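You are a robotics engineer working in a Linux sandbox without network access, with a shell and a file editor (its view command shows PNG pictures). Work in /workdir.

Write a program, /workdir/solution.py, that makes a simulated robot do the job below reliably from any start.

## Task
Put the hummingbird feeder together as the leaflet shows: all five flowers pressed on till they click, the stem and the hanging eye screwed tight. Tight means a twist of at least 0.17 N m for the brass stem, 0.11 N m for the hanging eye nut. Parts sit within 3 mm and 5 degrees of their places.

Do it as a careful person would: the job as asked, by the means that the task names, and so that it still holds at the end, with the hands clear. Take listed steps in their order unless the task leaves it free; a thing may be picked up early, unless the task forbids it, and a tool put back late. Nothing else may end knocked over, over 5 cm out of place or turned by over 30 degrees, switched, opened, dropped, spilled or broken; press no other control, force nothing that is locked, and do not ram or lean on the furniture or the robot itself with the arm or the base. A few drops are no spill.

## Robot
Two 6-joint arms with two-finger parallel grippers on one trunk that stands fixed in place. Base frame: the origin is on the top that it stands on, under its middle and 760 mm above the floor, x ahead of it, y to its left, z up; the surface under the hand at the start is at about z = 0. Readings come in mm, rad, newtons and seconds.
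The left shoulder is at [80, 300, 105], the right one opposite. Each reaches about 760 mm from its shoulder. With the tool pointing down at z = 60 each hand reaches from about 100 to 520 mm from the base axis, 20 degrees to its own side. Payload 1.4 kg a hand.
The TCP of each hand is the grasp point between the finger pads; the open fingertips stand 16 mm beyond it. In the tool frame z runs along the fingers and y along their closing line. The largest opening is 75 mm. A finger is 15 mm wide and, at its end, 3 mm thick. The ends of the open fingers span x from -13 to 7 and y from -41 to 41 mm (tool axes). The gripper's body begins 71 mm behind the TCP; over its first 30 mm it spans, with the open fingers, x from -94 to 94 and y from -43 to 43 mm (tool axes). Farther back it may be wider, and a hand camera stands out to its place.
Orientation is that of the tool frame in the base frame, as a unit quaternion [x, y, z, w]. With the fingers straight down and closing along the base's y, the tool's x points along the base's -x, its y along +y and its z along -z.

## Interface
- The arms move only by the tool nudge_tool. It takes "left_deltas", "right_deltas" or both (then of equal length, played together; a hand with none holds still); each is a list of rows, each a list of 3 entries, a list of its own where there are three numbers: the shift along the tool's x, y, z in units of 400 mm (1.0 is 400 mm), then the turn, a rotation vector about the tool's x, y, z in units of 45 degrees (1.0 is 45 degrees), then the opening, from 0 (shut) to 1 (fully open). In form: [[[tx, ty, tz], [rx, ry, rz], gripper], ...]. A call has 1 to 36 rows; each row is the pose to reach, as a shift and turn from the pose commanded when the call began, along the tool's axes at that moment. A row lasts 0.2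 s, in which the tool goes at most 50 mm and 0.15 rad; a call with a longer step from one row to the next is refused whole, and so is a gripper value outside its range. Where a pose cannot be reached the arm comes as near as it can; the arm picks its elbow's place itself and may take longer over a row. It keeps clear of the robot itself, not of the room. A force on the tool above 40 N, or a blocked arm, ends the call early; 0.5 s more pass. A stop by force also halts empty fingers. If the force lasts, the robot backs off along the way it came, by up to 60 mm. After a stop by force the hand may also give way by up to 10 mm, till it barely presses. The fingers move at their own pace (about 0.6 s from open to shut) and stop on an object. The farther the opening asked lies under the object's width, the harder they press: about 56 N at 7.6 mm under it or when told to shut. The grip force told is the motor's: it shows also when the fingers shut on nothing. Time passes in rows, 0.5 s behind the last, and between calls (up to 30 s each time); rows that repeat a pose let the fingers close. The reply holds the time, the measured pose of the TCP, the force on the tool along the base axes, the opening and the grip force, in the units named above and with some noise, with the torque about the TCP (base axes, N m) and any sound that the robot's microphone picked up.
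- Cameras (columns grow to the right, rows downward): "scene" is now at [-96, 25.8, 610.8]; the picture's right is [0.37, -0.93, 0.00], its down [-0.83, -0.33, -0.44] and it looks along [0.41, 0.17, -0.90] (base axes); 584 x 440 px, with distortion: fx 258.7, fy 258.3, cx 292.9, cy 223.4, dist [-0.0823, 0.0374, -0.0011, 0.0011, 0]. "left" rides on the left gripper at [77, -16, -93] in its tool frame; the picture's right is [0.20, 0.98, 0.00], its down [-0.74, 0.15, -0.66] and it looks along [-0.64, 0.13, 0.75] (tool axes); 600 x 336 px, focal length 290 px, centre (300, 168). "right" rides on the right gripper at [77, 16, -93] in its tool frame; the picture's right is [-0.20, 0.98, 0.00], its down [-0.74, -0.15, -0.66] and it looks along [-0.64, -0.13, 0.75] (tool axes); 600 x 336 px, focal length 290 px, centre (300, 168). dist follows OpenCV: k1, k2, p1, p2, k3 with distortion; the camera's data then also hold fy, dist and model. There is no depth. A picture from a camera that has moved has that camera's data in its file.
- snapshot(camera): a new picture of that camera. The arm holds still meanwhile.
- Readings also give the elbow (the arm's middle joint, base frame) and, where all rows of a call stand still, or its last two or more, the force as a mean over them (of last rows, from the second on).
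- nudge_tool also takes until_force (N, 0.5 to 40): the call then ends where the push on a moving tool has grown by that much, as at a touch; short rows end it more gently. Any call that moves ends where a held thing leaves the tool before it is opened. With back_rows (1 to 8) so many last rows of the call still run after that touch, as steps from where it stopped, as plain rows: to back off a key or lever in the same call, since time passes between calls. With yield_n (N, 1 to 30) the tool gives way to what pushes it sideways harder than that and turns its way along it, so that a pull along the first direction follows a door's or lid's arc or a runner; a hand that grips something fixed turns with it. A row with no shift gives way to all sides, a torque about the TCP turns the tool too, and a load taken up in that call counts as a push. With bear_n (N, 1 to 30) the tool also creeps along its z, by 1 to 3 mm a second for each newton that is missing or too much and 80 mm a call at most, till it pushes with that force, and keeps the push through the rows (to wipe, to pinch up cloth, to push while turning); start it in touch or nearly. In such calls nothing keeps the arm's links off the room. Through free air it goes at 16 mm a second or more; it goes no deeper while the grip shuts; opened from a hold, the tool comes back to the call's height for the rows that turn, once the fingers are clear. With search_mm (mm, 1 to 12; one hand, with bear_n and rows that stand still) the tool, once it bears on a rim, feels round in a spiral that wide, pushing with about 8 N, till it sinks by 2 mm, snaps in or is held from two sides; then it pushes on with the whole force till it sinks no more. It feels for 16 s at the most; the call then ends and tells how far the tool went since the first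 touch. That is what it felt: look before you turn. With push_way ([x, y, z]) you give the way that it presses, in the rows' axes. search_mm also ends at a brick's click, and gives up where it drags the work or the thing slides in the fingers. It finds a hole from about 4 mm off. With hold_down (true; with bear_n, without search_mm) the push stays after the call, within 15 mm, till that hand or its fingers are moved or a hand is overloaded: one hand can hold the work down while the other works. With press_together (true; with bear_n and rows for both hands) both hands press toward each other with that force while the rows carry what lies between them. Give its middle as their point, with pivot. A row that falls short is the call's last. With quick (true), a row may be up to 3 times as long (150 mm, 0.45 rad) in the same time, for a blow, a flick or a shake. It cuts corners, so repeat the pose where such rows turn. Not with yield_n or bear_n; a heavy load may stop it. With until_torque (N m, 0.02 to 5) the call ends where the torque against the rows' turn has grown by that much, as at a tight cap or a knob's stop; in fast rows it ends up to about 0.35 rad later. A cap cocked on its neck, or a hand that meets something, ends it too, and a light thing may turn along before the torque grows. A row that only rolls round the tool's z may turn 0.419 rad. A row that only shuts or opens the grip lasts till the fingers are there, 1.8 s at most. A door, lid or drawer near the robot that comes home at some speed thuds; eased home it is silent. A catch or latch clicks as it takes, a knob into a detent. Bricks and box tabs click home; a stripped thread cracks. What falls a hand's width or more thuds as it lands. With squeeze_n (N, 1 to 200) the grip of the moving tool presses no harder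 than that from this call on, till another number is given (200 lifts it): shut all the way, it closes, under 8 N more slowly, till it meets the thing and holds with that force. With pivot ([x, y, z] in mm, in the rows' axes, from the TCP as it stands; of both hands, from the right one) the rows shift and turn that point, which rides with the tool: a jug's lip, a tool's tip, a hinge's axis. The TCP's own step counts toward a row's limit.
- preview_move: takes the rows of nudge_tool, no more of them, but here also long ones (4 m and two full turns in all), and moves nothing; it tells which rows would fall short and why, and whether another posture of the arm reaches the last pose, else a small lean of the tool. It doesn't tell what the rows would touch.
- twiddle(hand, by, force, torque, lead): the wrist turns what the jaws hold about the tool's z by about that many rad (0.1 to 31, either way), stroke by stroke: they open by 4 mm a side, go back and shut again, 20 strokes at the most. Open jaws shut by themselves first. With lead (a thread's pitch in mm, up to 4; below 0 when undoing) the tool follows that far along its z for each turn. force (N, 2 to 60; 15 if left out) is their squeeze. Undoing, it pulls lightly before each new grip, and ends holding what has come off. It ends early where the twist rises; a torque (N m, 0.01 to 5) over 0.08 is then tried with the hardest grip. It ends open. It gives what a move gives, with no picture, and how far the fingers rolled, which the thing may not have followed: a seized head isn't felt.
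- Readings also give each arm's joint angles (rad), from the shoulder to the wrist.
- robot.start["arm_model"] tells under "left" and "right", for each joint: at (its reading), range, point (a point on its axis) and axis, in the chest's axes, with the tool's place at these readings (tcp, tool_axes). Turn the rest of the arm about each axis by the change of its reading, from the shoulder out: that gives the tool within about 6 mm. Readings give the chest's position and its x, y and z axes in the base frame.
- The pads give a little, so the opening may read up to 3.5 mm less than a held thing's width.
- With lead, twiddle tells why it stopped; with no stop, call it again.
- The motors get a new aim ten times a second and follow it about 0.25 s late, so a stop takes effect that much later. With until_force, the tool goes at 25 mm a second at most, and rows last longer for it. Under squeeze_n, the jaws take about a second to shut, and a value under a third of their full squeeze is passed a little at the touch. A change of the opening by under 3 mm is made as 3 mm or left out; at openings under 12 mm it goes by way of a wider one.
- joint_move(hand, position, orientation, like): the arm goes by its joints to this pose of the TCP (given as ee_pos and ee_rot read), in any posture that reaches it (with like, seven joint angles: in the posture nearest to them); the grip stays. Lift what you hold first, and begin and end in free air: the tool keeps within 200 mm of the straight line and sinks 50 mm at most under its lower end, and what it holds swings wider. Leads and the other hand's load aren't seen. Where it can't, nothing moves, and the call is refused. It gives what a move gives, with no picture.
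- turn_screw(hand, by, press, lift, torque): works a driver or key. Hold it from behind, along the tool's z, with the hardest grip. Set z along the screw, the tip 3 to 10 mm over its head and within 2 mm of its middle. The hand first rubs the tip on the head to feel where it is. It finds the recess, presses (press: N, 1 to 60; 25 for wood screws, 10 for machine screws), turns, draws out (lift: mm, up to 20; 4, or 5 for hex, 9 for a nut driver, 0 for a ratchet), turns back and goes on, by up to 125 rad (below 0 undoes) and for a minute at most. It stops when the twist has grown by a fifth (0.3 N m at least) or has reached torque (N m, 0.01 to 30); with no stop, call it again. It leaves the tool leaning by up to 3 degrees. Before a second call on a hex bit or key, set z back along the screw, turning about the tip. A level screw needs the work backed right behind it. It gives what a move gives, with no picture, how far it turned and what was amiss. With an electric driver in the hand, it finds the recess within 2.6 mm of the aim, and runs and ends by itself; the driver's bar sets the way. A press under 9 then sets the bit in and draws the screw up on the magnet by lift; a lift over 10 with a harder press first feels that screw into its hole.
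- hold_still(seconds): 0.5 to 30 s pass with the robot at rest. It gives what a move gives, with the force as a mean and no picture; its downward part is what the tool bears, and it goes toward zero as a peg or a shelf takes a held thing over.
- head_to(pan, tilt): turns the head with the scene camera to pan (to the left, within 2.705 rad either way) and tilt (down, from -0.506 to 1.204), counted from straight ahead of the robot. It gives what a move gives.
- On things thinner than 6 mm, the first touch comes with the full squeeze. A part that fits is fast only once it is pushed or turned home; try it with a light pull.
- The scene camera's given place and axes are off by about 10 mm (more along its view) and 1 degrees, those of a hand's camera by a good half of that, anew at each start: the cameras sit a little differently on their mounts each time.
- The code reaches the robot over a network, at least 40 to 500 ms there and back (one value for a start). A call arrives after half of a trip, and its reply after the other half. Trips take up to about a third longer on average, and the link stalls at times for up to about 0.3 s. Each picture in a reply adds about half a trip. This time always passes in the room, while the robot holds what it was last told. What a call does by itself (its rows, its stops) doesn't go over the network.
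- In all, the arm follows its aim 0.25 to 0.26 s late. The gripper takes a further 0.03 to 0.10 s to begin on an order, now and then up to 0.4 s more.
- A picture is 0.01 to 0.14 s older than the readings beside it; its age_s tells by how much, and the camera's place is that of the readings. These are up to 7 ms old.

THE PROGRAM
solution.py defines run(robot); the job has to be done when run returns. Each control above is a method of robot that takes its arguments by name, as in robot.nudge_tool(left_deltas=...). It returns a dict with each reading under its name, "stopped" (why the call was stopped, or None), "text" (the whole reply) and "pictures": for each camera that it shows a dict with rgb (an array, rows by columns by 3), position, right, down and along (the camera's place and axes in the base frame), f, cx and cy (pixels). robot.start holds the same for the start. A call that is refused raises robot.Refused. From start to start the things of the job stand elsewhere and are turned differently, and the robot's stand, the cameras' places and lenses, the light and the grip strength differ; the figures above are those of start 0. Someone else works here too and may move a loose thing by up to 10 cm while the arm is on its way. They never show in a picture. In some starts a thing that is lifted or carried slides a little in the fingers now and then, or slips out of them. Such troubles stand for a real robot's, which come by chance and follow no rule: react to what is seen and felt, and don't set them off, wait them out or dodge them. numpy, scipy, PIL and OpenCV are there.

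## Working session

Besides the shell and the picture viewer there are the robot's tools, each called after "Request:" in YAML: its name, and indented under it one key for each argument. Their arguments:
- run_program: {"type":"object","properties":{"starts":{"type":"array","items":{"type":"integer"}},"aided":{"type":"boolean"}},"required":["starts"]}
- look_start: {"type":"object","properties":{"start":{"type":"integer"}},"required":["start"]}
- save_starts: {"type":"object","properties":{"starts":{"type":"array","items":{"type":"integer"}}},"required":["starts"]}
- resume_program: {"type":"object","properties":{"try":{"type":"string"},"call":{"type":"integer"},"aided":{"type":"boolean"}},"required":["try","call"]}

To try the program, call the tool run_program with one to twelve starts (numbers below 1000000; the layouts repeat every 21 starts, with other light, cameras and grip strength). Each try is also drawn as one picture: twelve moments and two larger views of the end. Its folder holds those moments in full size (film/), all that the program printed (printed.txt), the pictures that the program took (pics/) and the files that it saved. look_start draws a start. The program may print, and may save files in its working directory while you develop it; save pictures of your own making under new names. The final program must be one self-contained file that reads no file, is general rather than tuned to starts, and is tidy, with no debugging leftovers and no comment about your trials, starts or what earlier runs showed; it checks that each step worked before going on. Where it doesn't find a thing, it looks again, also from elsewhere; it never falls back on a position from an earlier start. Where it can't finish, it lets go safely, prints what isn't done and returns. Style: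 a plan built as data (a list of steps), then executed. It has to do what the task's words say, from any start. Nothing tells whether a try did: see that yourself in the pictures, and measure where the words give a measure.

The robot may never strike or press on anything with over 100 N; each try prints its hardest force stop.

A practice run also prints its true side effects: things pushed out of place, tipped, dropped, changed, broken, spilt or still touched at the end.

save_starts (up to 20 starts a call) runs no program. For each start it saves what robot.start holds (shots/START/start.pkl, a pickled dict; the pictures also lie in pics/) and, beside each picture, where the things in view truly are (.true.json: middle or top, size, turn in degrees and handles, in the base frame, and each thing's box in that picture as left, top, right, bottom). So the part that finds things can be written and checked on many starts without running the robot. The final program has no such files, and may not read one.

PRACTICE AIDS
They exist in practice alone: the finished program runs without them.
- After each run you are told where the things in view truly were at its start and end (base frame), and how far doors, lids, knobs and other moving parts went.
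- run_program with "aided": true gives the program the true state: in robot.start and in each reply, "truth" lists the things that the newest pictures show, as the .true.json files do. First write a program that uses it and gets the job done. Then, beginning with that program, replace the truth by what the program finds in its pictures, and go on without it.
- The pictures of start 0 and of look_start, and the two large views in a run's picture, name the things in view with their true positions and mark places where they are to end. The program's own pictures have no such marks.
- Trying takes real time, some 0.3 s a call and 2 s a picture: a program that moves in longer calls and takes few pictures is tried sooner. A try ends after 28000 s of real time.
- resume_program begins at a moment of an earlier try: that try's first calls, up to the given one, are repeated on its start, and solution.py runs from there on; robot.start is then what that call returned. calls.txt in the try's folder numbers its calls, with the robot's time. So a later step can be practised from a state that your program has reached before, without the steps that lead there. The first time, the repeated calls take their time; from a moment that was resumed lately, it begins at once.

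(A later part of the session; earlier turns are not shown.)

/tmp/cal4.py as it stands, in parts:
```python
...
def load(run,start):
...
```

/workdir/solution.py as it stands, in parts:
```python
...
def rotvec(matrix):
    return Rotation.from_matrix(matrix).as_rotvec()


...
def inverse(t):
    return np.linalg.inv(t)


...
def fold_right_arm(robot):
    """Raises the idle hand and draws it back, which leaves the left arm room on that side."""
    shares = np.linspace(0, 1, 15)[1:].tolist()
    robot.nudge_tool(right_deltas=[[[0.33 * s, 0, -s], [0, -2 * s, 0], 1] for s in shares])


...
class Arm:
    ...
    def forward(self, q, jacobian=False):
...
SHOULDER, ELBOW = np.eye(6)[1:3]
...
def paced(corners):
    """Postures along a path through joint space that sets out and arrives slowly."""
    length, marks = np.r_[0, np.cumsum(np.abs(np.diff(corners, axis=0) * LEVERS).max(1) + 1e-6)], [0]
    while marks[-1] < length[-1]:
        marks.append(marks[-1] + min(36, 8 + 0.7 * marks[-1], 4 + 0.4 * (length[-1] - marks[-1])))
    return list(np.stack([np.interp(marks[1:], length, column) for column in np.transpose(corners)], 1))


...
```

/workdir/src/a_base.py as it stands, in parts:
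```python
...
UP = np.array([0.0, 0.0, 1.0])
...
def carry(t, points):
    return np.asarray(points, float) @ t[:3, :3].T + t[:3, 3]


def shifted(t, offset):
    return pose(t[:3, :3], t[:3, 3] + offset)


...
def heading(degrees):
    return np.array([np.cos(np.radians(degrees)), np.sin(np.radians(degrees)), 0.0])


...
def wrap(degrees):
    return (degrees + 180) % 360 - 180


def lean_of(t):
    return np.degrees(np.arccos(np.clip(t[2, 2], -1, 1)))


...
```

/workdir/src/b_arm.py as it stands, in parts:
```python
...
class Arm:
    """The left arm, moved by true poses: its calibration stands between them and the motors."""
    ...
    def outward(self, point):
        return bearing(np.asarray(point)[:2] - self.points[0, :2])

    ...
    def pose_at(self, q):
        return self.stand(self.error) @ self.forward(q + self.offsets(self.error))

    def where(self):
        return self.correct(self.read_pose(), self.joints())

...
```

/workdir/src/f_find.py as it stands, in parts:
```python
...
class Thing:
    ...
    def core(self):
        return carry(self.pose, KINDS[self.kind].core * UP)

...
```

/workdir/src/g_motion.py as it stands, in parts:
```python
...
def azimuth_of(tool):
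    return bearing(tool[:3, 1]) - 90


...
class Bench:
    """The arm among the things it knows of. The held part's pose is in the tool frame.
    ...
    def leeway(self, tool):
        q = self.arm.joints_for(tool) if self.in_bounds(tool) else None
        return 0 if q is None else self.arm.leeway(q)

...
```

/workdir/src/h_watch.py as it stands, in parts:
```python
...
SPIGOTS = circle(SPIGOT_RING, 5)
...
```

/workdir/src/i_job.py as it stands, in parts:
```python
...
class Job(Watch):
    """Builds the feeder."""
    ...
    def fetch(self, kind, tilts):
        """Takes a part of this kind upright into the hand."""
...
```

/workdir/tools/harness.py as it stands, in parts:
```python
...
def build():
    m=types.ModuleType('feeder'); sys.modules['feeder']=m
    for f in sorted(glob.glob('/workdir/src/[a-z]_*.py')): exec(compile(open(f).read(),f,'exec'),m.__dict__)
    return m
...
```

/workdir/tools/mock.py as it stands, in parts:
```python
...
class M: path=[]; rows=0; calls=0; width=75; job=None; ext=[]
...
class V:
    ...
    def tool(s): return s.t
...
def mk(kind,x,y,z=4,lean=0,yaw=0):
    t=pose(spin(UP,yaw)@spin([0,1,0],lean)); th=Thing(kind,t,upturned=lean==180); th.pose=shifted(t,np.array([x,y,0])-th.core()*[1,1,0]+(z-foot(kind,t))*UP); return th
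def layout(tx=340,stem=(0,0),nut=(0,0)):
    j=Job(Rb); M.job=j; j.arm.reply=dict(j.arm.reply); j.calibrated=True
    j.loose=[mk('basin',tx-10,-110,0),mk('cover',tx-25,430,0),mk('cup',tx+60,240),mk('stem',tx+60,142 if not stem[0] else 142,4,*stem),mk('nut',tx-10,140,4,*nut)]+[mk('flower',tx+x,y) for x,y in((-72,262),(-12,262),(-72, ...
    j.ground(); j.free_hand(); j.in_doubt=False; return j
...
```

Request:
run_program:
  starts: [57,55,43,65,51,74,58,52,42,48]

```text
start 57: the program ran to its end; ended at 1085 s after 461 calls; force stops 0; side effects: none; picture: runs/047_start57/film.png
truly, at the start (base frame, mm): feeder basin middle [293.0, -133.0, 35.0], turned 12.0 degrees; feeder cover middle [316.0, 440.0, 15.0], turned 171.0 degrees; ant moat cup middle [400.0, 237.0, 18.0], turned -90.0 degrees; yellow flower port middle [268.0, 262.0, 13.0], turned 0.0 degrees; yellow flower port middle [397.0, 118.0, 13.0], turned 121.0 degrees; yellow flower port middle [328.0, 262.0, 13.0], turned 0.0 degrees; yellow flower port middle [316.0, 183.0, 13.0], turned 173.0 degrees; brass stem middle [407.0, 189.0, 16.0], turned 20.0 degrees; hanging eye nut middle [330.0, 140.0, 24.0], turned 0.0 degrees; cup of rice middle [340.0, -330.0, 26.0], turned 0.0 degrees; tray of feeder parts middle [340.0, 202.0, 8.0], turned -90.0 degrees; cream jug middle [500.0, -420.0, 73.0], turned -160.0 degrees; walnut middle [334.0, -480.0, 23.0], turned 90.0 degrees; nut bowl middle [310.0, -480.0, 21.0], turned 0.0 degrees; hummingbird feeder leaflet middle [618.0, 204.0, 133.0], turned -84.0 degrees; juice glass middle [592.0, -120.0, 54.0], turned -90.0 degrees
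truly, at the end (base frame, mm): feeder basin middle [180.0, -19.0, 35.0], turned 4.0 degrees; feeder cover middle [180.0, -19.0, 43.0], turned 57.0 degrees; ant moat cup middle [180.0, -19.0, 132.0], turned -116.0 degrees; yellow flower port middle [231.0, -17.0, 49.0], turned -2.0 degrees; yellow flower port middle [141.0, -51.0, 49.0], turned 103.0 degrees; yellow flower port middle [199.0, -67.0, 49.0], turned -9.0 degrees; yellow flower port middle [138.0, 9.0, 49.0], turned -14.0 degrees; yellow flower port middle [194.0, 30.0, 49.0], turned 116.0 degrees; brass stem middle [180.0, -19.0, 107.0], turned 61.0 degrees; hanging eye nut middle [180.0, -19.0, 166.0], turned -95.0 degrees; tray of feeder parts middle [342.0, 201.0, 8.0], turned -90.0 degrees; glass water bottle middle [385.0, 615.0, 153.0], turned 20.0 degrees; wire bail middle [385.0, 615.0, 299.0], turned to 0.0 degrees (shut 0.0, open 115.0); bottle stopper middle [385.0, 615.0, 305.0], turned 20.0 degrees; hummingbird feeder leaflet middle [618.0, 204.0, 133.0], turned -84.0 degrees; glass globe vase middle [555.0, 575.0, 122.0], turned 0.0 degrees
truly, parts that move: wire bail turns from 0 (shut) to 115 (open) degrees: 0 at the start, 0 to 0 on the way, 0 at the end
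The feeder is put together.

start 55: the program ran to its end; ended at 983 s after 405 calls; force stops 0; side effects: none; picture: runs/047_start55/film.png
truly, at the start (base frame, mm): feeder basin middle [302.0, -139.0, 35.0], turned -60.0 degrees; feeder cover middle [309.0, 410.0, 15.0], turned -3.0 degrees; ant moat cup middle [406.0, 212.0, 18.0], turned -63.0 degrees; yellow flower port middle [268.0, 262.0, 13.0], turned 0.0 degrees; yellow flower port middle [268.0, 201.0, 13.0], turned 0.0 degrees; yellow flower port middle [268.0, 140.0, 13.0], turned 0.0 degrees; yellow flower port middle [321.0, 249.0, 13.0], turned -135.0 degrees; yellow flower port middle [375.0, 277.0, 13.0], turned 175.0 degrees; brass stem middle [400.0, 142.0, 53.0], turned 0.0 degrees; hanging eye nut middle [330.0, 140.0, 24.0], turned 0.0 degrees; cup of rice middle [340.0, -330.0, 26.0], turned 0.0 degrees; tray of feeder parts middle [340.0, 202.0, 8.0], turned -90.0 degrees; cream jug middle [500.0, -420.0, 73.0], turned -160.0 degrees; walnut middle [334.0, -480.0, 23.0], turned 90.0 degrees; hummingbird feeder leaflet middle [604.0, 199.0, 133.0], turned -92.0 degrees; nut bowl middle [310.0, -480.0, 21.0], turned 0.0 degrees
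truly, at the end (base frame, mm): feeder basin middle [184.0, -15.0, 35.0], turned -69.0 degrees; feeder cover middle [184.0, -15.0, 43.0], turned -86.0 degrees; ant moat cup middle [184.0, -14.0, 132.0], turned -124.0 degrees; yellow flower port middle [196.0, 35.0, 49.0], turned -65.0 degrees; yellow flower port middle [235.0, -11.0, 49.0], turned -63.0 degrees; yellow flower port middle [146.0, -48.0, 49.0], turned -17.0 degrees; yellow flower port middle [204.0, -62.0, 49.0], turned 171.0 degrees; yellow flower port middle [141.0, 12.0, 49.0], turned 103.0 degrees; brass stem middle [184.0, -15.0, 107.0], turned -9.0 degrees; hanging eye nut middle [184.0, -16.0, 166.0], turned -89.0 degrees; tray of feeder parts middle [340.0, 202.0, 8.0], turned -90.0 degrees; glass water bottle middle [385.0, 615.0, 153.0], turned 20.0 degrees; hummingbird feeder leaflet middle [604.0, 199.0, 133.0], turned -92.0 degrees; wire bail middle [385.0, 615.0, 299.0], turned to 0.0 degrees (shut 0.0, open 115.0); bottle stopper middle [385.0, 615.0, 305.0], turned 20.0 degrees; glass globe vase middle [555.0, 575.0, 122.0], turned 0.0 degrees
truly, parts that move: wire bail turns from 0 (shut) to 115 (open) degrees: 0 at the start, 0 to 0 on the way, 0 at the end
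The feeder is put together.

start 43: the program ran to its end; ended at 1049 s after 448 calls; force stops 0; side effects: none; picture: runs/047_start43/film.png
truly, at the start (base frame, mm): feeder basin middle [271.0, -123.0, 35.0], turned 151.0 degrees; feeder cover middle [327.0, 428.0, 15.0], turned -93.0 degrees; ant moat cup middle [396.0, 249.0, 18.0], turned 64.0 degrees; yellow flower port middle [268.0, 262.0, 13.0], turned 0.0 degrees; yellow flower port middle [268.0, 201.0, 13.0], turned 0.0 degrees; yellow flower port middle [268.0, 140.0, 13.0], turned 0.0 degrees; yellow flower port middle [328.0, 262.0, 13.0], turned 0.0 degrees; yellow flower port middle [328.0, 201.0, 13.0], turned 0.0 degrees; brass stem middle [404.0, 167.0, 15.0], turned 125.0 degrees; hanging eye nut middle [330.0, 140.0, 24.0], turned 0.0 degrees; cup of rice middle [340.0, -330.0, 26.0], turned 0.0 degrees; tray of feeder parts middle [340.0, 202.0, 8.0], turned -90.0 degrees; cream jug middle [500.0, -420.0, 73.0], turned -160.0 degrees; walnut middle [298.0, -459.0, 23.0], turned -150.0 degrees; hummingbird feeder leaflet middle [597.0, 194.0, 133.0], turned -97.0 degrees; walnut middle [334.0, -480.0, 23.0], turned 90.0 degrees
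truly, at the end (base frame, mm): feeder basin middle [195.0, -15.0, 35.0], turned 137.0 degrees; feeder cover middle [195.0, -14.0, 43.0], turned -163.0 degrees; ant moat cup middle [194.0, -15.0, 132.0], turned -1.0 degrees; yellow flower port middle [246.0, -15.0, 49.0], turned -67.0 degrees; yellow flower port middle [212.0, 34.0, 49.0], turned -69.0 degrees; yellow flower port middle [153.0, -43.0, 49.0], turned -83.0 degrees; yellow flower port middle [210.0, -63.0, 49.0], turned -73.0 degrees; yellow flower port middle [155.0, 17.0, 49.0], turned -80.0 degrees; brass stem middle [195.0, -15.0, 107.0], turned 50.0 degrees; hanging eye nut middle [195.0, -15.0, 166.0], turned -77.0 degrees; tray of feeder parts middle [340.0, 200.0, 8.0], turned -90.0 degrees; hummingbird feeder leaflet middle [597.0, 194.0, 133.0], turned -97.0 degrees; glass water bottle middle [385.0, 615.0, 153.0], turned 20.0 degrees; wire bail middle [385.0, 615.0, 299.0], turned to 0.0 degrees (shut 0.0, open 115.0); bottle stopper middle [385.0, 615.0, 305.0], turned 20.0 degrees; glass globe vase middle [555.0, 575.0, 122.0], turned 0.0 degrees
truly, parts that move: wire bail turns from 0 (shut) to 115 (open) degrees: 0 at the start, 0 to 0 on the way, 0 at the end
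Trouble: stopped in row 5 (left hand): the held thing left the tool; the commanded pose is now the measured one
The feeder is put together.

start 65: the program ran to its end; ended at 1219 s after 456 calls; force stops 0; side effects: none; picture: runs/047_start65/film.png
truly, at the start (base frame, mm): feeder basin middle [336.0, -116.0, 35.0], turned 100.0 degrees; feeder cover middle [293.0, 447.0, 15.0], turned 165.0 degrees; ant moat cup middle [394.0, 275.0, 18.0], turned -64.0 degrees; yellow flower port middle [268.0, 262.0, 13.0], turned 0.0 degrees; yellow flower port middle [268.0, 201.0, 13.0], turned 0.0 degrees; yellow flower port middle [268.0, 140.0, 13.0], turned 0.0 degrees; yellow flower port middle [322.0, 275.0, 13.0], turned 50.0 degrees; yellow flower port middle [328.0, 201.0, 13.0], turned 0.0 degrees; brass stem middle [395.0, 172.0, 15.0], turned -120.0 degrees; hanging eye nut middle [401.0, 115.0, 16.0], turned -96.0 degrees; cup of rice middle [340.0, -330.0, 26.0], turned 0.0 degrees; tray of feeder parts middle [340.0, 202.0, 8.0], turned -90.0 degrees; cream jug middle [500.0, -420.0, 73.0], turned -160.0 degrees; hummingbird feeder leaflet middle [594.0, 208.0, 133.0], turned -88.0 degrees; walnut middle [334.0, -480.0, 23.0], turned 90.0 degrees; nut bowl middle [310.0, -480.0, 21.0], turned 0.0 degrees
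truly, at the end (base frame, mm): feeder basin middle [189.0, -17.0, 35.0], turned 88.0 degrees; feeder cover middle [189.0, -18.0, 43.0], turned 49.0 degrees; ant moat cup middle [189.0, -18.0, 132.0], turned -57.0 degrees; yellow flower port middle [209.0, 29.0, 49.0], turned -67.0 degrees; yellow flower port middle [145.0, -44.0, 49.0], turned -81.0 degrees; yellow flower port middle [200.0, -68.0, 49.0], turned -73.0 degrees; yellow flower port middle [239.0, -23.0, 49.0], turned 55.0 degrees; yellow flower port middle [150.0, 16.0, 49.0], turned -79.0 degrees; brass stem middle [189.0, -17.0, 107.0], turned -128.0 degrees; hanging eye nut middle [189.0, -17.0, 166.0], turned 70.0 degrees; tray of feeder parts middle [341.0, 206.0, 8.0], turned -90.0 degrees; hummingbird feeder leaflet middle [594.0, 208.0, 133.0], turned -88.0 degrees; glass water bottle middle [385.0, 615.0, 153.0], turned 20.0 degrees; wire bail middle [385.0, 615.0, 299.0], turned to 0.0 degrees (shut 0.0, open 115.0); bottle stopper middle [385.0, 615.0, 305.0], turned 20.0 degrees; glass globe vase middle [555.0, 575.0, 122.0], turned 0.0 degrees
truly, parts that move: wire bail turns from 0 (shut) to 115 (open) degrees: 0 at the start, 0 to 0 on the way, 0 at the end
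The feeder is put together.

start 51: the program ran to its end; ended at 1224 s after 487 calls; force stops 0; side effects: none; picture: runs/047_start51/film.png
truly, at the start (base frame, mm): feeder basin middle [263.0, -142.0, 35.0], turned 5.0 degrees; feeder cover middle [284.0, 421.0, 15.0], turned -89.0 degrees; ant moat cup middle [350.0, 237.0, 18.0], turned -90.0 degrees; yellow flower port middle [218.0, 262.0, 13.0], turned 0.0 degrees; yellow flower port middle [218.0, 201.0, 13.0], turned 0.0 degrees; yellow flower port middle [218.0, 140.0, 13.0], turned 0.0 degrees; yellow flower port middle [278.0, 262.0, 13.0], turned 0.0 degrees; yellow flower port middle [278.0, 201.0, 13.0], turned 0.0 degrees; brass stem middle [337.0, 170.0, 15.0], turned -20.0 degrees; hanging eye nut middle [280.0, 140.0, 24.0], turned 0.0 degrees; cream jug middle [450.0, -420.0, 73.0], turned -160.0 degrees; cup of rice middle [290.0, -330.0, 26.0], turned 0.0 degrees; hummingbird feeder leaflet middle [552.0, 211.0, 133.0], turned -82.0 degrees; tray of feeder parts middle [290.0, 202.0, 8.0], turned -90.0 degrees; juice glass middle [542.0, -120.0, 54.0], turned -90.0 degrees; nut bowl middle [260.0, -480.0, 21.0], turned 0.0 degrees
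truly, at the end (base frame, mm): feeder cover middle [184.0, -20.0, 43.0], turned -173.0 degrees; ant moat cup middle [183.0, -20.0, 132.0], turned -153.0 degrees; yellow flower port middle [149.0, 18.0, 49.0], turned -15.0 degrees; yellow flower port middle [189.0, -70.0, 49.0], turned -24.0 degrees; yellow flower port middle [209.0, 25.0, 49.0], turned -5.0 degrees; yellow flower port middle [234.0, -30.0, 49.0], turned -79.0 degrees; yellow flower port middle [137.0, -41.0, 49.0], turned -19.0 degrees; brass stem middle [183.0, -19.0, 107.0], turned 74.0 degrees; hanging eye nut middle [183.0, -20.0, 166.0], turned -92.0 degrees; tray of feeder parts middle [292.0, 200.0, 8.0], turned -90.0 degrees; hummingbird feeder leaflet middle [552.0, 211.0, 133.0], turned -82.0 degrees; glass water bottle middle [335.0, 615.0, 153.0], turned 20.0 degrees; wire bail middle [335.0, 615.0, 299.0], turned to 0.0 degrees (shut 0.0, open 115.0); bottle stopper middle [335.0, 615.0, 305.0], turned 20.0 degrees; glass globe vase middle [505.0, 575.0, 122.0], turned 0.0 degrees
truly, parts that move: wire bail turns from 0 (shut) to 115 (open) degrees: 0 at the start, 0 to 0 on the way, 0 at the end
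The feeder is put together.

start 74: the program ran to its end; ended at 630 s after 267 calls; force stops 0; side effects: none; picture: runs/047_start74/film.png
truly, at the start (base frame, mm): feeder basin middle [185.0, -134.0, 35.0], turned 66.0 degrees; feeder cover middle [218.0, 435.0, 15.0], turned -94.0 degrees; ant moat cup middle [300.0, 237.0, 18.0], turned -90.0 degrees; yellow flower port middle [168.0, 262.0, 13.0], turned 0.0 degrees; yellow flower port middle [168.0, 201.0, 13.0], turned 0.0 degrees; yellow flower port middle [167.0, 112.0, 13.0], turned -65.0 degrees; yellow flower port middle [220.0, 269.0, 13.0], turned 57.0 degrees; yellow flower port middle [228.0, 201.0, 13.0], turned 0.0 degrees; brass stem middle [294.0, 163.0, 15.0], turned 64.0 degrees; hanging eye nut middle [230.0, 140.0, 24.0], turned 0.0 degrees; hummingbird feeder leaflet middle [512.0, 219.0, 133.0], turned -90.0 degrees; cream jug middle [400.0, -420.0, 73.0], turned -160.0 degrees; cup of rice middle [240.0, -330.0, 26.0], turned 0.0 degrees; tray of feeder parts middle [240.0, 202.0, 8.0], turned -90.0 degrees; juice glass middle [492.0, -120.0, 54.0], turned -90.0 degrees; citrus press middle [493.0, -120.0, 111.0], turned -90.0 degrees
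truly, at the end (base frame, mm): feeder cover middle [195.0, -41.0, 43.0], turned 126.0 degrees; ant moat cup middle [300.0, 237.0, 18.0], turned -90.0 degrees; yellow flower port middle [246.0, -41.0, 49.0], turned -102.0 degrees; yellow flower port middle [211.0, 7.0, 49.0], turned -65.0 degrees; yellow flower port middle [153.0, -71.0, 49.0], turned 42.0 degrees; yellow flower port middle [210.0, -90.0, 49.0], turned -10.0 degrees; brass stem middle [165.0, 138.0, 16.0], turned 150.0 degrees; tray of feeder parts middle [240.0, 202.0, 8.0], turned -90.0 degrees; hummingbird feeder leaflet middle [512.0, 219.0, 133.0], turned -90.0 degrees; juice glass middle [492.0, -120.0, 54.0], turned -90.0 degrees; glass water bottle middle [285.0, 615.0, 153.0], turned 20.0 degrees
truly, parts that move: wire bail turns from 0 (shut) to 115 (open) degrees: 0 at the start, 0 to 0 on the way, 0 at the end; citrus press lever turns from -6 (shut) to 100 (open) degrees: 100 at the start, 100 to 100 on the way, 100 at the end
Trouble: the arm fell short
Trouble: the arm fell short
Trouble: there is no place to put the stem
Trouble: there is no place to put the stem
Trouble: there is no place to put the stem
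Trouble: there is no place to put the stem
Trouble: there is no place to put the stem
Trouble: there is no place to put the stem
Trouble: there is no place to put the stem
Trouble while withdrawing the hand: there is no place to put the stem
Not done: screw the brass stem tight; slide the ant moat cup onto the stem; screw the hanging eye tight

start 58: the program ran to its end; ended at 1018 s after 446 calls; force stops 0; side effects: none; picture: runs/047_start58/film.png
truly, at the start (base frame, mm): feeder basin middle [325.0, -132.0, 35.0], turned -9.0 degrees; feeder cover middle [316.0, 425.0, 15.0], turned -79.0 degrees; ant moat cup middle [401.0, 215.0, 18.0], turned -92.0 degrees; yellow flower port middle [269.0, 245.0, 13.0], turned -2.0 degrees; yellow flower port middle [267.0, 184.0, 13.0], turned -2.0 degrees; yellow flower port middle [265.0, 123.0, 13.0], turned -2.0 degrees; yellow flower port middle [329.0, 243.0, 13.0], turned -2.0 degrees; yellow flower port middle [327.0, 182.0, 13.0], turned -2.0 degrees; brass stem middle [370.0, 166.0, 15.0], turned 104.0 degrees; hanging eye nut middle [328.0, 121.0, 24.0], turned -2.0 degrees; cup of rice middle [340.0, -330.0, 26.0], turned 0.0 degrees; tray of feeder parts middle [339.0, 182.0, 8.0], turned -92.0 degrees; cream jug middle [500.0, -420.0, 73.0], turned -160.0 degrees; hummingbird feeder leaflet middle [589.0, 213.0, 133.0], turned -85.0 degrees; walnut middle [298.0, -459.0, 23.0], turned -150.0 degrees; walnut middle [334.0, -480.0, 23.0], turned 90.0 degrees
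truly, at the end (base frame, mm): feeder basin middle [179.0, -16.0, 35.0], turned -23.0 degrees; feeder cover middle [178.0, -16.0, 43.0], turned -165.0 degrees; ant moat cup middle [180.0, -16.0, 132.0], turned -157.0 degrees; yellow flower port middle [136.0, -44.0, 49.0], turned -82.0 degrees; yellow flower port middle [229.0, -19.0, 49.0], turned -68.0 degrees; yellow flower port middle [197.0, 31.0, 49.0], turned -10.0 degrees; yellow flower port middle [192.0, -65.0, 49.0], turned -76.0 degrees; yellow flower port middle [139.0, 16.0, 49.0], turned -82.0 degrees; brass stem middle [179.0, -16.0, 107.0], turned -155.0 degrees; hanging eye nut middle [179.0, -17.0, 166.0], turned -61.0 degrees; tray of feeder parts middle [339.0, 182.0, 8.0], turned -92.0 degrees; hummingbird feeder leaflet middle [589.0, 213.0, 133.0], turned -85.0 degrees; glass water bottle middle [385.0, 615.0, 153.0], turned 20.0 degrees; wire bail middle [385.0, 615.0, 299.0], turned to 0.0 degrees (shut 0.0, open 115.0); bottle stopper middle [385.0, 615.0, 305.0], turned 20.0 degrees; glass globe vase middle [555.0, 575.0, 122.0], turned 0.0 degrees
truly, parts that move: wire bail turns from 0 (shut) to 115 (open) degrees: 0 at the start, 0 to 0 on the way, 0 at the end
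The feeder is put together.

start 52: the program ran to its end; ended at 1030 s after 453 calls; force stops 0; side effects: none; picture: runs/047_start52/film.png
truly, at the start (base frame, mm): feeder basin middle [272.0, -150.0, 35.0], turned 167.0 degrees; feeder cover middle [337.0, 411.0, 15.0], turned -89.0 degrees; ant moat cup middle [397.0, 216.0, 18.0], turned -49.0 degrees; yellow flower port middle [268.0, 262.0, 13.0], turned 0.0 degrees; yellow flower port middle [268.0, 201.0, 13.0], turned 0.0 degrees; yellow flower port middle [268.0, 140.0, 13.0], turned 0.0 degrees; yellow flower port middle [328.0, 262.0, 13.0], turned 0.0 degrees; yellow flower port middle [328.0, 201.0, 13.0], turned 0.0 degrees; brass stem middle [400.0, 142.0, 53.0], turned 0.0 degrees; hanging eye nut middle [354.0, 135.0, 16.0], turned 127.0 degrees; cup of rice middle [340.0, -330.0, 26.0], turned 0.0 degrees; tray of feeder parts middle [340.0, 202.0, 8.0], turned -90.0 degrees; cream jug middle [500.0, -420.0, 73.0], turned -160.0 degrees; walnut middle [298.0, -459.0, 23.0], turned -150.0 degrees; walnut middle [334.0, -480.0, 23.0], turned 90.0 degrees; hummingbird feeder leaflet middle [613.0, 212.0, 133.0], turned -84.0 degrees
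truly, at the end (base frame, mm): feeder basin middle [185.0, -19.0, 35.0], turned 152.0 degrees; feeder cover middle [186.0, -18.0, 43.0], turned -166.0 degrees; ant moat cup middle [185.0, -18.0, 132.0], turned -115.0 degrees; yellow flower port middle [204.0, 29.0, 49.0], turned -72.0 degrees; yellow flower port middle [198.0, -68.0, 49.0], turned -77.0 degrees; yellow flower port middle [143.0, -46.0, 49.0], turned -23.0 degrees; yellow flower port middle [237.0, -22.0, 49.0], turned -69.0 degrees; yellow flower port middle [146.0, 14.0, 49.0], turned -81.0 degrees; brass stem middle [185.0, -19.0, 107.0], turned -12.0 degrees; hanging eye nut middle [185.0, -19.0, 166.0], turned -85.0 degrees; tray of feeder parts middle [340.0, 202.0, 8.0], turned -90.0 degrees; glass water bottle middle [385.0, 615.0, 153.0], turned 20.0 degrees; hummingbird feeder leaflet middle [613.0, 212.0, 133.0], turned -84.0 degrees; wire bail middle [385.0, 615.0, 299.0], turned to 0.0 degrees (shut 0.0, open 115.0); bottle stopper middle [385.0, 615.0, 305.0], turned 20.0 degrees; glass globe vase middle [555.0, 575.0, 122.0], turned 0.0 degrees
truly, parts that move: wire bail turns from 0 (shut) to 115 (open) degrees: 0 at the start, 0 to 0 on the way, 0 at the end
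The feeder is put together.

start 42: the program ran to its end; ended at 1080 s after 407 calls; force stops 0; side effects: none; picture: runs/047_start42/film.png
truly, at the start (base frame, mm): feeder basin middle [217.0, -129.0, 35.0], turned 30.0 degrees; feeder cover middle [175.0, 430.0, 15.0], turned -91.0 degrees; ant moat cup middle [300.0, 237.0, 18.0], turned -90.0 degrees; yellow flower port middle [168.0, 262.0, 13.0], turned 0.0 degrees; yellow flower port middle [168.0, 201.0, 13.0], turned 0.0 degrees; yellow flower port middle [180.0, 139.0, 13.0], turned -40.0 degrees; yellow flower port middle [228.0, 262.0, 13.0], turned 0.0 degrees; yellow flower port middle [228.0, 201.0, 13.0], turned 0.0 degrees; brass stem middle [300.0, 142.0, 53.0], turned 0.0 degrees; hanging eye nut middle [230.0, 140.0, 24.0], turned 0.0 degrees; cream jug middle [400.0, -420.0, 73.0], turned -160.0 degrees; hummingbird feeder leaflet middle [535.0, 214.0, 133.0], turned -89.0 degrees; tray of feeder parts middle [240.0, 202.0, 8.0], turned -90.0 degrees; cup of rice middle [240.0, -330.0, 26.0], turned 0.0 degrees; juice glass middle [492.0, -120.0, 54.0], turned -90.0 degrees; citrus press middle [493.0, -120.0, 111.0], turned -90.0 degrees
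truly, at the end (base frame, mm): feeder cover middle [209.0, -11.0, 43.0], turned 111.0 degrees; ant moat cup middle [208.0, -11.0, 132.0], turned -152.0 degrees; yellow flower port middle [177.0, 29.0, 49.0], turned -120.0 degrees; yellow flower port middle [161.0, -29.0, 49.0], turned -97.0 degrees; yellow flower port middle [237.0, 32.0, 49.0], turned -83.0 degrees; yellow flower port middle [258.0, -24.0, 49.0], turned -20.0 degrees; yellow flower port middle [211.0, -62.0, 49.0], turned -27.0 degrees; brass stem middle [208.0, -11.0, 107.0], turned -15.0 degrees; hanging eye nut middle [209.0, -11.0, 166.0], turned -49.0 degrees; tray of feeder parts middle [240.0, 202.0, 8.0], turned -90.0 degrees; hummingbird feeder leaflet middle [535.0, 214.0, 133.0], turned -89.0 degrees; glass water bottle middle [285.0, 615.0, 153.0], turned 20.0 degrees; glass globe vase middle [455.0, 575.0, 122.0], turned 0.0 degrees; wire bail middle [285.0, 615.0, 299.0], turned to 0.0 degrees (shut 0.0, open 115.0); bottle stopper middle [285.0, 615.0, 305.0], turned 20.0 degrees; citrus press lever middle [618.0, -120.0, 349.0], turned to 100.0 degrees (shut -6.0, open 100.0)
truly, parts that move: wire bail turns from 0 (shut) to 115 (open) degrees: 0 at the start, 0 to 0 on the way, 0 at the end; citrus press lever turns from -6 (shut) to 100 (open) degrees: 100 at the start, 100 to 100 on the way, 100 at the end; measure button slides from 0 (shut) to 3 (open) mm: -0 at the start, -0 to -0 on the way, -0 at the end
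The feeder is put together.

start 48: the program ran to its end; ended at 1193 s after 504 calls; force stops 1, the hardest at 40 N; side effects: none; picture: runs/047_start48/film.png
truly, at the start (base frame, mm): feeder basin middle [331.0, -137.0, 35.0], turned -45.0 degrees; feeder cover middle [317.0, 421.0, 15.0], turned 95.0 degrees; ant moat cup middle [400.0, 237.0, 18.0], turned -90.0 degrees; yellow flower port middle [268.0, 262.0, 13.0], turned 0.0 degrees; yellow flower port middle [268.0, 201.0, 13.0], turned 0.0 degrees; yellow flower port middle [269.0, 126.0, 13.0], turned 163.0 degrees; yellow flower port middle [328.0, 262.0, 13.0], turned 0.0 degrees; yellow flower port middle [344.0, 211.0, 13.0], turned 78.0 degrees; brass stem middle [400.0, 142.0, 53.0], turned 0.0 degrees; hanging eye nut middle [330.0, 140.0, 24.0], turned 0.0 degrees; cup of rice middle [340.0, -330.0, 26.0], turned 0.0 degrees; tray of feeder parts middle [340.0, 202.0, 8.0], turned -90.0 degrees; cream jug middle [500.0, -420.0, 73.0], turned -160.0 degrees; hummingbird feeder leaflet middle [583.0, 208.0, 133.0], turned -87.0 degrees; walnut middle [334.0, -480.0, 23.0], turned 90.0 degrees; nut bowl middle [310.0, -480.0, 21.0], turned 0.0 degrees
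truly, at the end (base frame, mm): feeder cover middle [184.0, -24.0, 43.0], turned -18.0 degrees; ant moat cup middle [183.0, -25.0, 132.0], turned -154.0 degrees; yellow flower port middle [142.0, -54.0, 49.0], turned -83.0 degrees; yellow flower port middle [199.0, -72.0, 49.0], turned -77.0 degrees; yellow flower port middle [235.0, -24.0, 49.0], turned 109.0 degrees; yellow flower port middle [199.0, 25.0, 49.0], turned -71.0 degrees; yellow flower port middle [142.0, 6.0, 49.0], turned 37.0 degrees; brass stem middle [183.0, -24.0, 107.0], turned -13.0 degrees; hanging eye nut middle [183.0, -25.0, 166.0], turned -75.0 degrees; tray of feeder parts middle [340.0, 202.0, 8.0], turned -90.0 degrees; hummingbird feeder leaflet middle [583.0, 208.0, 133.0], turned -87.0 degrees; glass water bottle middle [385.0, 615.0, 153.0], turned 20.0 degrees; wire bail middle [385.0, 615.0, 299.0], turned to 0.0 degrees (shut 0.0, open 115.0); bottle stopper middle [385.0, 615.0, 305.0], turned 20.0 degrees; glass globe vase middle [555.0, 575.0, 122.0], turned 0.0 degrees
truly, parts that move: wire bail turns from 0 (shut) to 115 (open) degrees: 0 at the start, 0 to 0 on the way, 0 at the end
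Trouble: stopped in row 7 (left hand): the force on the tool passed its limit at 40 N (the readings are from after the stop); the commanded pose is now the measured one
Trouble: the flower is not where it was
The feeder is put together.
```

```bash
cd /workdir; cp solution.py old/solution_047.py; tail -75 runs/047_start74/calls.txt | cut -c1-150; ls runs/047_start74/pics | tail -12;  ls runs/047_start74/ runs/047_start74/film
```

```text
193 441.6 s nudge_tool
194 443.1 s nudge_tool
195 444.7 s nudge_tool
196 453.0 s nudge_tool
197 453.1 s snapshot
198 457.8 s nudge_tool
199 457.8 s snapshot
200 459.1 s nudge_tool
201 460.1 s nudge_tool
202 461.1 s nudge_tool
203 462.0 s nudge_tool
204 464.0 s nudge_tool
205 464.1 s snapshot
206 465.5 s nudge_tool
207 466.7 s nudge_tool
208 467.9 s nudge_tool
209 469.8 s nudge_tool
210 471.0 s nudge_tool
211 472.1 s nudge_tool
212 475.5 s nudge_tool
213 475.5 s snapshot
214 481.6 s nudge_tool
215 481.6 s snapshot
216 484.3 s nudge_tool
217 485.3 s nudge_tool
218 486.7 s nudge_tool
219 488.3 s nudge_tool
220 489.8 s nudge_tool
221 499.0 s nudge_tool
222 499.8 s nudge_tool
223 499.8 s snapshot
224 504.7 s nudge_tool
225 504.8 s snapshot
226 506.6 s nudge_tool
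227 508.4 s nudge_tool
228 508.5 s snapshot
229 513.0 s nudge_tool
230 514.8 s nudge_tool
231 514.8 s snapshot
232 516.3 s nudge_tool
233 517.5 s nudge_tool
234 519.2 s nudge_tool
235 520.4 s nudge_tool
236 521.5 s nudge_tool
237 525.0 s nudge_tool
238 525.1 s snapshot
239 530.8 s nudge_tool
240 530.9 s snapshot
241 533.6 s nudge_tool
242 535.0 s nudge_tool
243 536.1 s nudge_tool
244 537.3 s nudge_tool
245 538.9 s nudge_tool
246 538.9 s snapshot
247 549.3 s nudge_tool
248 553.1 s nudge_tool
249 554.7 s nudge_tool
250 556.3 s nudge_tool
251 557.5 s nudge_tool
252 559.0 s nudge_tool
253 563.3 s nudge_tool
254 563.4 s snapshot
255 566.6 s nudge_tool
256 568.0 s nudge_tool
257 569.3 s nudge_tool
258 570.5 s nudge_tool
259 572.1 s nudge_tool
260 572.1 s snapshot
261 581.9 s nudge_tool
262 585.7 s nudge_tool
263 586.6 s nudge_tool
264 588.0 s nudge_tool
265 597.6 s nudge_tool
266 598.6 s nudge_tool
267 629.9 s nudge_tool
269_left.json
269_left.png
276_left.json
276_left.png
278_left.json
278_left.png
285_left.json
285_left.png
293_left.json
293_left.png
300_left.json
300_left.png
runs/047_start74/:
calls.txt
film
film.png
pics
printed.txt
solution.py

runs/047_start74/film:
00_0s.png
01_27s.png
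02_56s.png
03_82s.png
04_134s.png
05_176s.png
06_211s.png
07_270s.png
08_339s.png
09_426s.png
10_536s.png
11_630s.png
```

```bash
cd /workdir; ls runs/047_start74/pics | grep png | tail -14 | tr '\n' ' '; cat runs/047_start74/pics/300_left.json; python3 - <<'E'
import cv2,glob,numpy as np,json
fs=sorted(glob.glob('/workdir/runs/047_start74/pics/*left.png'))[-9:]
ims=[]
for f in fs:
    im=cv2.imread(f)[::-1,::-1].copy(); im=cv2.resize(im,(450,252)); d=json.load(open(f[:-3]+'json')); cv2.putText(im,f[-12:-9]+' '+str(np.round(d['position'])),(3,14),0,.45,(255,255,255),1); ims.append(im)
cv2.imwrite('/workdir/view/a.png',np.vstack([np.hstack(ims[i:i+3]) for i in (0,3,6)]))
E
```

```text
233_left.png 235_left.png 241_left.png 249_left.png 252_left.png 260_left.png 262_left.png 266_left.png 269_left.png 276_left.png 278_left.png 285_left.png 293_left.png 300_left.png {"position": [191.8, 97.5, 98.5], "right": [-0.9598, 0.2383, -0.1479], "down": [-0.0499, 0.3739, 0.9261], "along": [0.2759, 0.8964, -0.3469], "f": 290.2, "cx": 300.0, "cy": 168.0, "age_s": 0.036}
```

View /workdir/view/a.png

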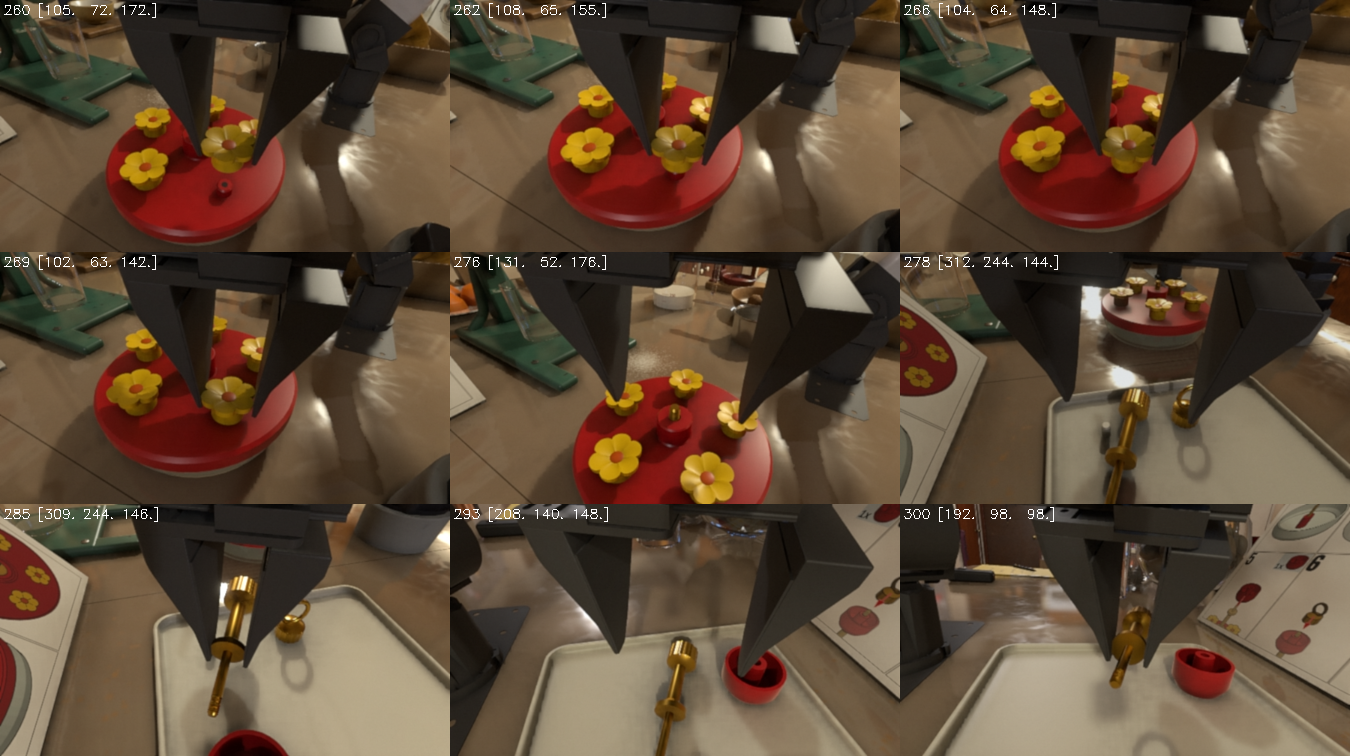

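```bash
cd /workdir; cat > /tmp/m74.py <<'E'
import sys; sys.path.insert(0,'/workdir/tools')
from mock import *
def desc(j,t):
    f=t[:3,2]; az=azimuth_of(t); return 'az%+.0f t%+.0f'%(wrap(az-j.arm.outward(t[:3,3])),np.degrees(np.arctan2(f@heading(az),-f[2])))
_pick=Bench.pick
def pick(s,th,tool): print('pick',th.kind,desc(s,tool),tool[:3,3]); _pick(s,th,tool)
Bench.pick=pick
_f=Arm.follow
def follow(s,P,*a,**k):
    print('  follow',len(P),'minleeway %.2f'%min(s.leeway(q) for q in P),'end q',P[-1],s.pose_at(P[-1])[:3,3]); M.P=P; return _f(s,P,*a,**k)
Arm.follow=follow
_pd=Job.put_down
def pd(s,*a):
    h=s.held; r=_pd(s,*a); t=s.arm.where(); print(' put l%.0f %s'%(lean_of(t@h.pose),r.core()[:2].round().astype(int)),desc(s,t)); return r
Job.put_down=pd
j=layout(240); dx,dy=-12,0
j.tray=np.array([222,191,14.]); 
th=mk('stem',0,0,4,92,64); th.pose=shifted(th.pose,(np.array([294+dx,163+dy,0])-carry(th.pose,48.8*UP))*[1,1,0])
j.loose=[th,mk('cup',300+dx,237),mk('nut',230+dx,140)]
j.feeder=[mk('basin',183,-41,0),mk('cover',183,-41,28)]+[mk('flower',183+p[0],-41+p[1],40) for p in SPIGOTS]
j.fetch('stem',(12,18))
E
python3 /tmp/m74.py; python3 - <<'E'
import json,numpy as np
for n in (278,285,293,300): print(n,json.load(open(f'/workdir/runs/047_start74/pics/{n}_left.json')))
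E
```

```text
  follow 4 minleeway 0.05 end q [0.01 0.45 1.23 1.48 1.56 0.01] [395.45 295.38 137.83]
pick stem az-86 t+0 [285.81 170.81  23.66]
  follow 17 minleeway 0.06 end q [ 0.61 -0.02  2.02  1.11  1.39 -1.41] [281.04 159.97  75.56]
  follow 5 minleeway 0.44 end q [ 0.68  0.03  2.09  1.02  1.56 -1.35] [285.81 170.81  52.16]
  follow 4 minleeway 0.54 end q [ 0.68  0.05  2.15  0.94  1.56 -1.35] [285.81 170.81  31.66]
  follow 3 minleeway 0.62 end q [ 0.68  0.07  2.17  0.9   1.56 -1.34] [285.81 170.81  23.66]
  follow 5 minleeway 0.50 end q [ 0.68  0.02  2.08  1.04  1.56 -1.35] [285.81 170.81  55.66]
  follow 32 minleeway 0.18 end q [ 0.22 -0.32  2.38  1.08  1.57  1.37] [218.44 220.88  53.66]
  follow 5 minleeway 0.48 end q [ 0.22 -0.28  2.46  0.97  1.57  1.37] [218.44 220.88  29.66]
  follow 5 minleeway 0.48 end q [ 0.22 -0.27  2.48  0.94  1.57  1.37] [218.43 220.88  23.67]
 put l92 [238 266] az+93 t+0
  follow 5 minleeway 0.46 end q [ 0.22 -0.32  2.38  1.08  1.57  1.37] [218.43 220.88  52.16]
pick stem az+94 t+31 [216.66 216.82  22.43]
  follow 13 minleeway 0.35 end q [ 0.31 -0.36  2.3   1.19  1.74  1.47] [222.76 231.9   75.56]
  follow 9 minleeway 0.12 end q [ 0.74 -0.23  2.33  1.23  2.07  1.94] [216.66 216.82  52.16]
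  follow 4 minleeway 0.12 end q [ 0.74 -0.2   2.4   1.13  2.07  1.94] [216.66 216.82  30.43]
  follow 4 minleeway 0.12 end q [ 0.74 -0.18  2.42  1.09  2.07  1.94] [216.66 216.82  22.43]
  follow 5 minleeway 0.12 end q [ 0.74 -0.23  2.32  1.24  2.07  1.94] [216.66 216.82  54.43]
  follow 33 minleeway 0.12 end q [ 1.31  0.21  2.32  1.38  2.33 -0.62] [217.89 223.87  96.01]
  follow 6 minleeway 0.18 end q [ 1.31  0.29  2.36  1.27  2.33 -0.62] [217.89 223.87  72.01]
  follow 5 minleeway 0.19 end q [ 1.31  0.31  2.36  1.25  2.33 -0.62] [217.89 223.88  66.01]
 put l1 [222 229] az-103 t-60
  follow 8 minleeway 0.03 end q [ 1.3   0.14  2.27  1.5   2.33 -0.62] [217.89 223.88 124.2 ]
pick stem az+15 t+12 [220.16 229.17  69.91]
  follow 19 minleeway 0.03 end q [ 0.39 -0.38  2.21  1.15  1.61  0.24] [215.76 230.32 103.22]
  follow 3 minleeway 0.33 end q [ 0.4  -0.4   2.13  1.21  1.62  0.24] [220.15 229.17 124.19]
  follow 7 minleeway 0.21 end q [ 0.4  -0.39  2.31  1.02  1.62  0.24] [220.15 229.17  77.91]
  follow 3 minleeway 0.18 end q [ 0.4  -0.39  2.34  0.99  1.62  0.24] [220.15 229.17  69.91]
  follow 5 minleeway 0.21 end q [ 0.4  -0.4   2.22  1.12  1.62  0.24] [220.15 229.17 101.91]
278 {'position': [311.7, 244.5, 143.7], 'right': [0.9685, -0.2488, 0.0104], 'down': [-0.1594, -0.5875, 0.7935], 'along': [-0.1914, -0.7701, -0.6086], 'f': 290.2, 'cx': 300.0, 'cy': 168.0, 'age_s': 0.054}
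285 {'position': [308.7, 244.2, 146.0], 'right': [0.9669, -0.2506, 0.0477], 'down': [-0.2159, -0.7045, 0.676], 'along': [-0.1358, -0.664, -0.7353], 'f': 290.2, 'cx': 300.0, 'cy': 168.0, 'age_s': 0.022}
293 {'position': [207.9, 139.6, 147.8], 'right': [-0.9688, 0.2306, -0.0907], 'down': [0.0784, 0.6324, 0.7707], 'along': [0.2351, 0.7395, -0.6308], 'f': 290.2, 'cx': 300.0, 'cy': 168.0, 'age_s': 0.03}
300 {'position': [191.8, 97.5, 98.5], 'right': [-0.9598, 0.2383, -0.1479], 'down': [-0.0499, 0.3739, 0.9261], 'along': [0.2759, 0.8964, -0.3469], 'f': 290.2, 'cx': 300.0, 'cy': 168.0, 'age_s': 0.036}
```

```bash
cd /workdir; python3 - <<'E'
import cv2
im=cv2.imread('/workdir/runs/047_start74/film/11_630s.png'); print(im.shape)
f=cv2.imread('/workdir/runs/047_start74/film.png'); print(f.shape)
cv2.imwrite('/workdir/view/a.png',cv2.resize(im,None,fx=1.6,fy=1.6))
E
```

```text
(400, 640, 3)
(1000, 1280, 3)
```

View /workdir/view/a.png

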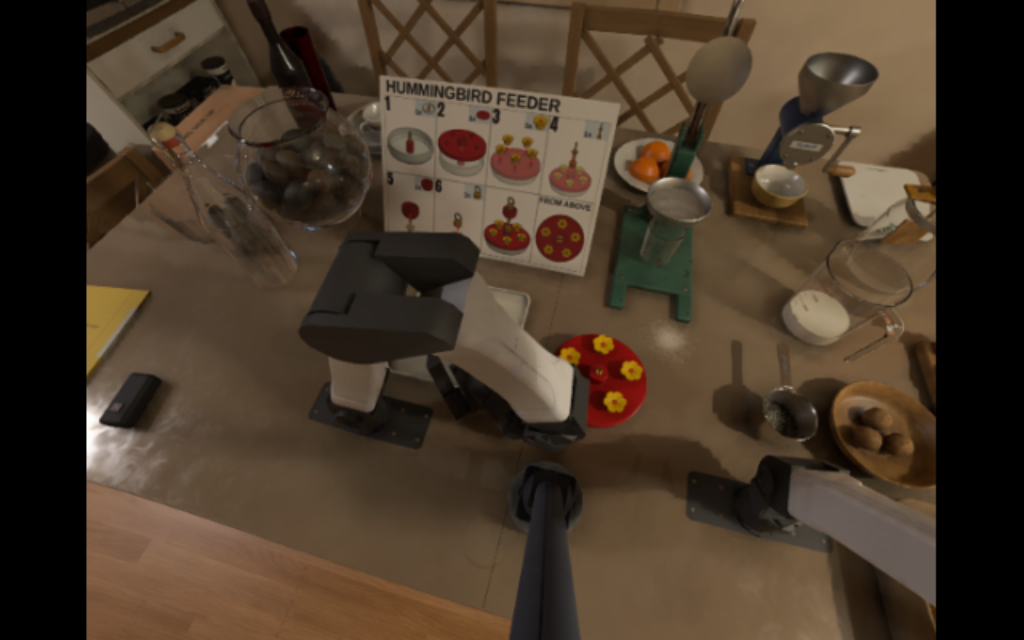

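```bash
cd /workdir; cat > /tmp/probe74.py <<'E'
import sys; sys.path.insert(0,'/workdir/tools')
from harness import *
F=build(); globals().update({k:v for k,v in F.__dict__.items() if not k.startswith('__')})
def rows_of(arm,P):
    steps=[inverse(arm.command)@arm.forward(q) for q in P]
    return [[(s[:3,3]/400).tolist(),(rotvec(s[:3,:3])/(np.pi/4)).tolist(),0.3] for s in steps]
def run(robot):
    fold_right_arm(robot); arm=Arm(robot); arm.opening=22
    A=np.array([0.74,-0.23,2.32,1.24,2.07,1.94]); B=np.array([1.31,0.21,2.32,1.38,2.33,-0.62])
    up=A-0.38*SHOULDER
    arm.follow(paced([arm.aim,arm.aim-0.3*SHOULDER,up]))
    for lift in (0,0.1,0.26,0.38):
        P=paced([up,B-lift*SHOULDER,B,np.array([1.31,0.31,2.36,1.25,2.33,-0.62])]); P=P[::-1][::2][::-1]
        r=robot.preview_move(left_deltas=rows_of(arm,P)); print(lift,len(P),[round(arm.leeway(q),2) for q in P]); print({k:v for k,v in r.items() if k not in('pictures','truth') and not k.startswith(('left','right'))})
E
cp /tmp/probe74.py solution.py; grep -l preview -r runs/*/solution.py tools /tmp/*.py 2>/dev/null
```

```text
runs/039_start0/solution.py
runs/040_start0/solution.py
runs/041_start0/solution.py
/tmp/probe74.py
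```

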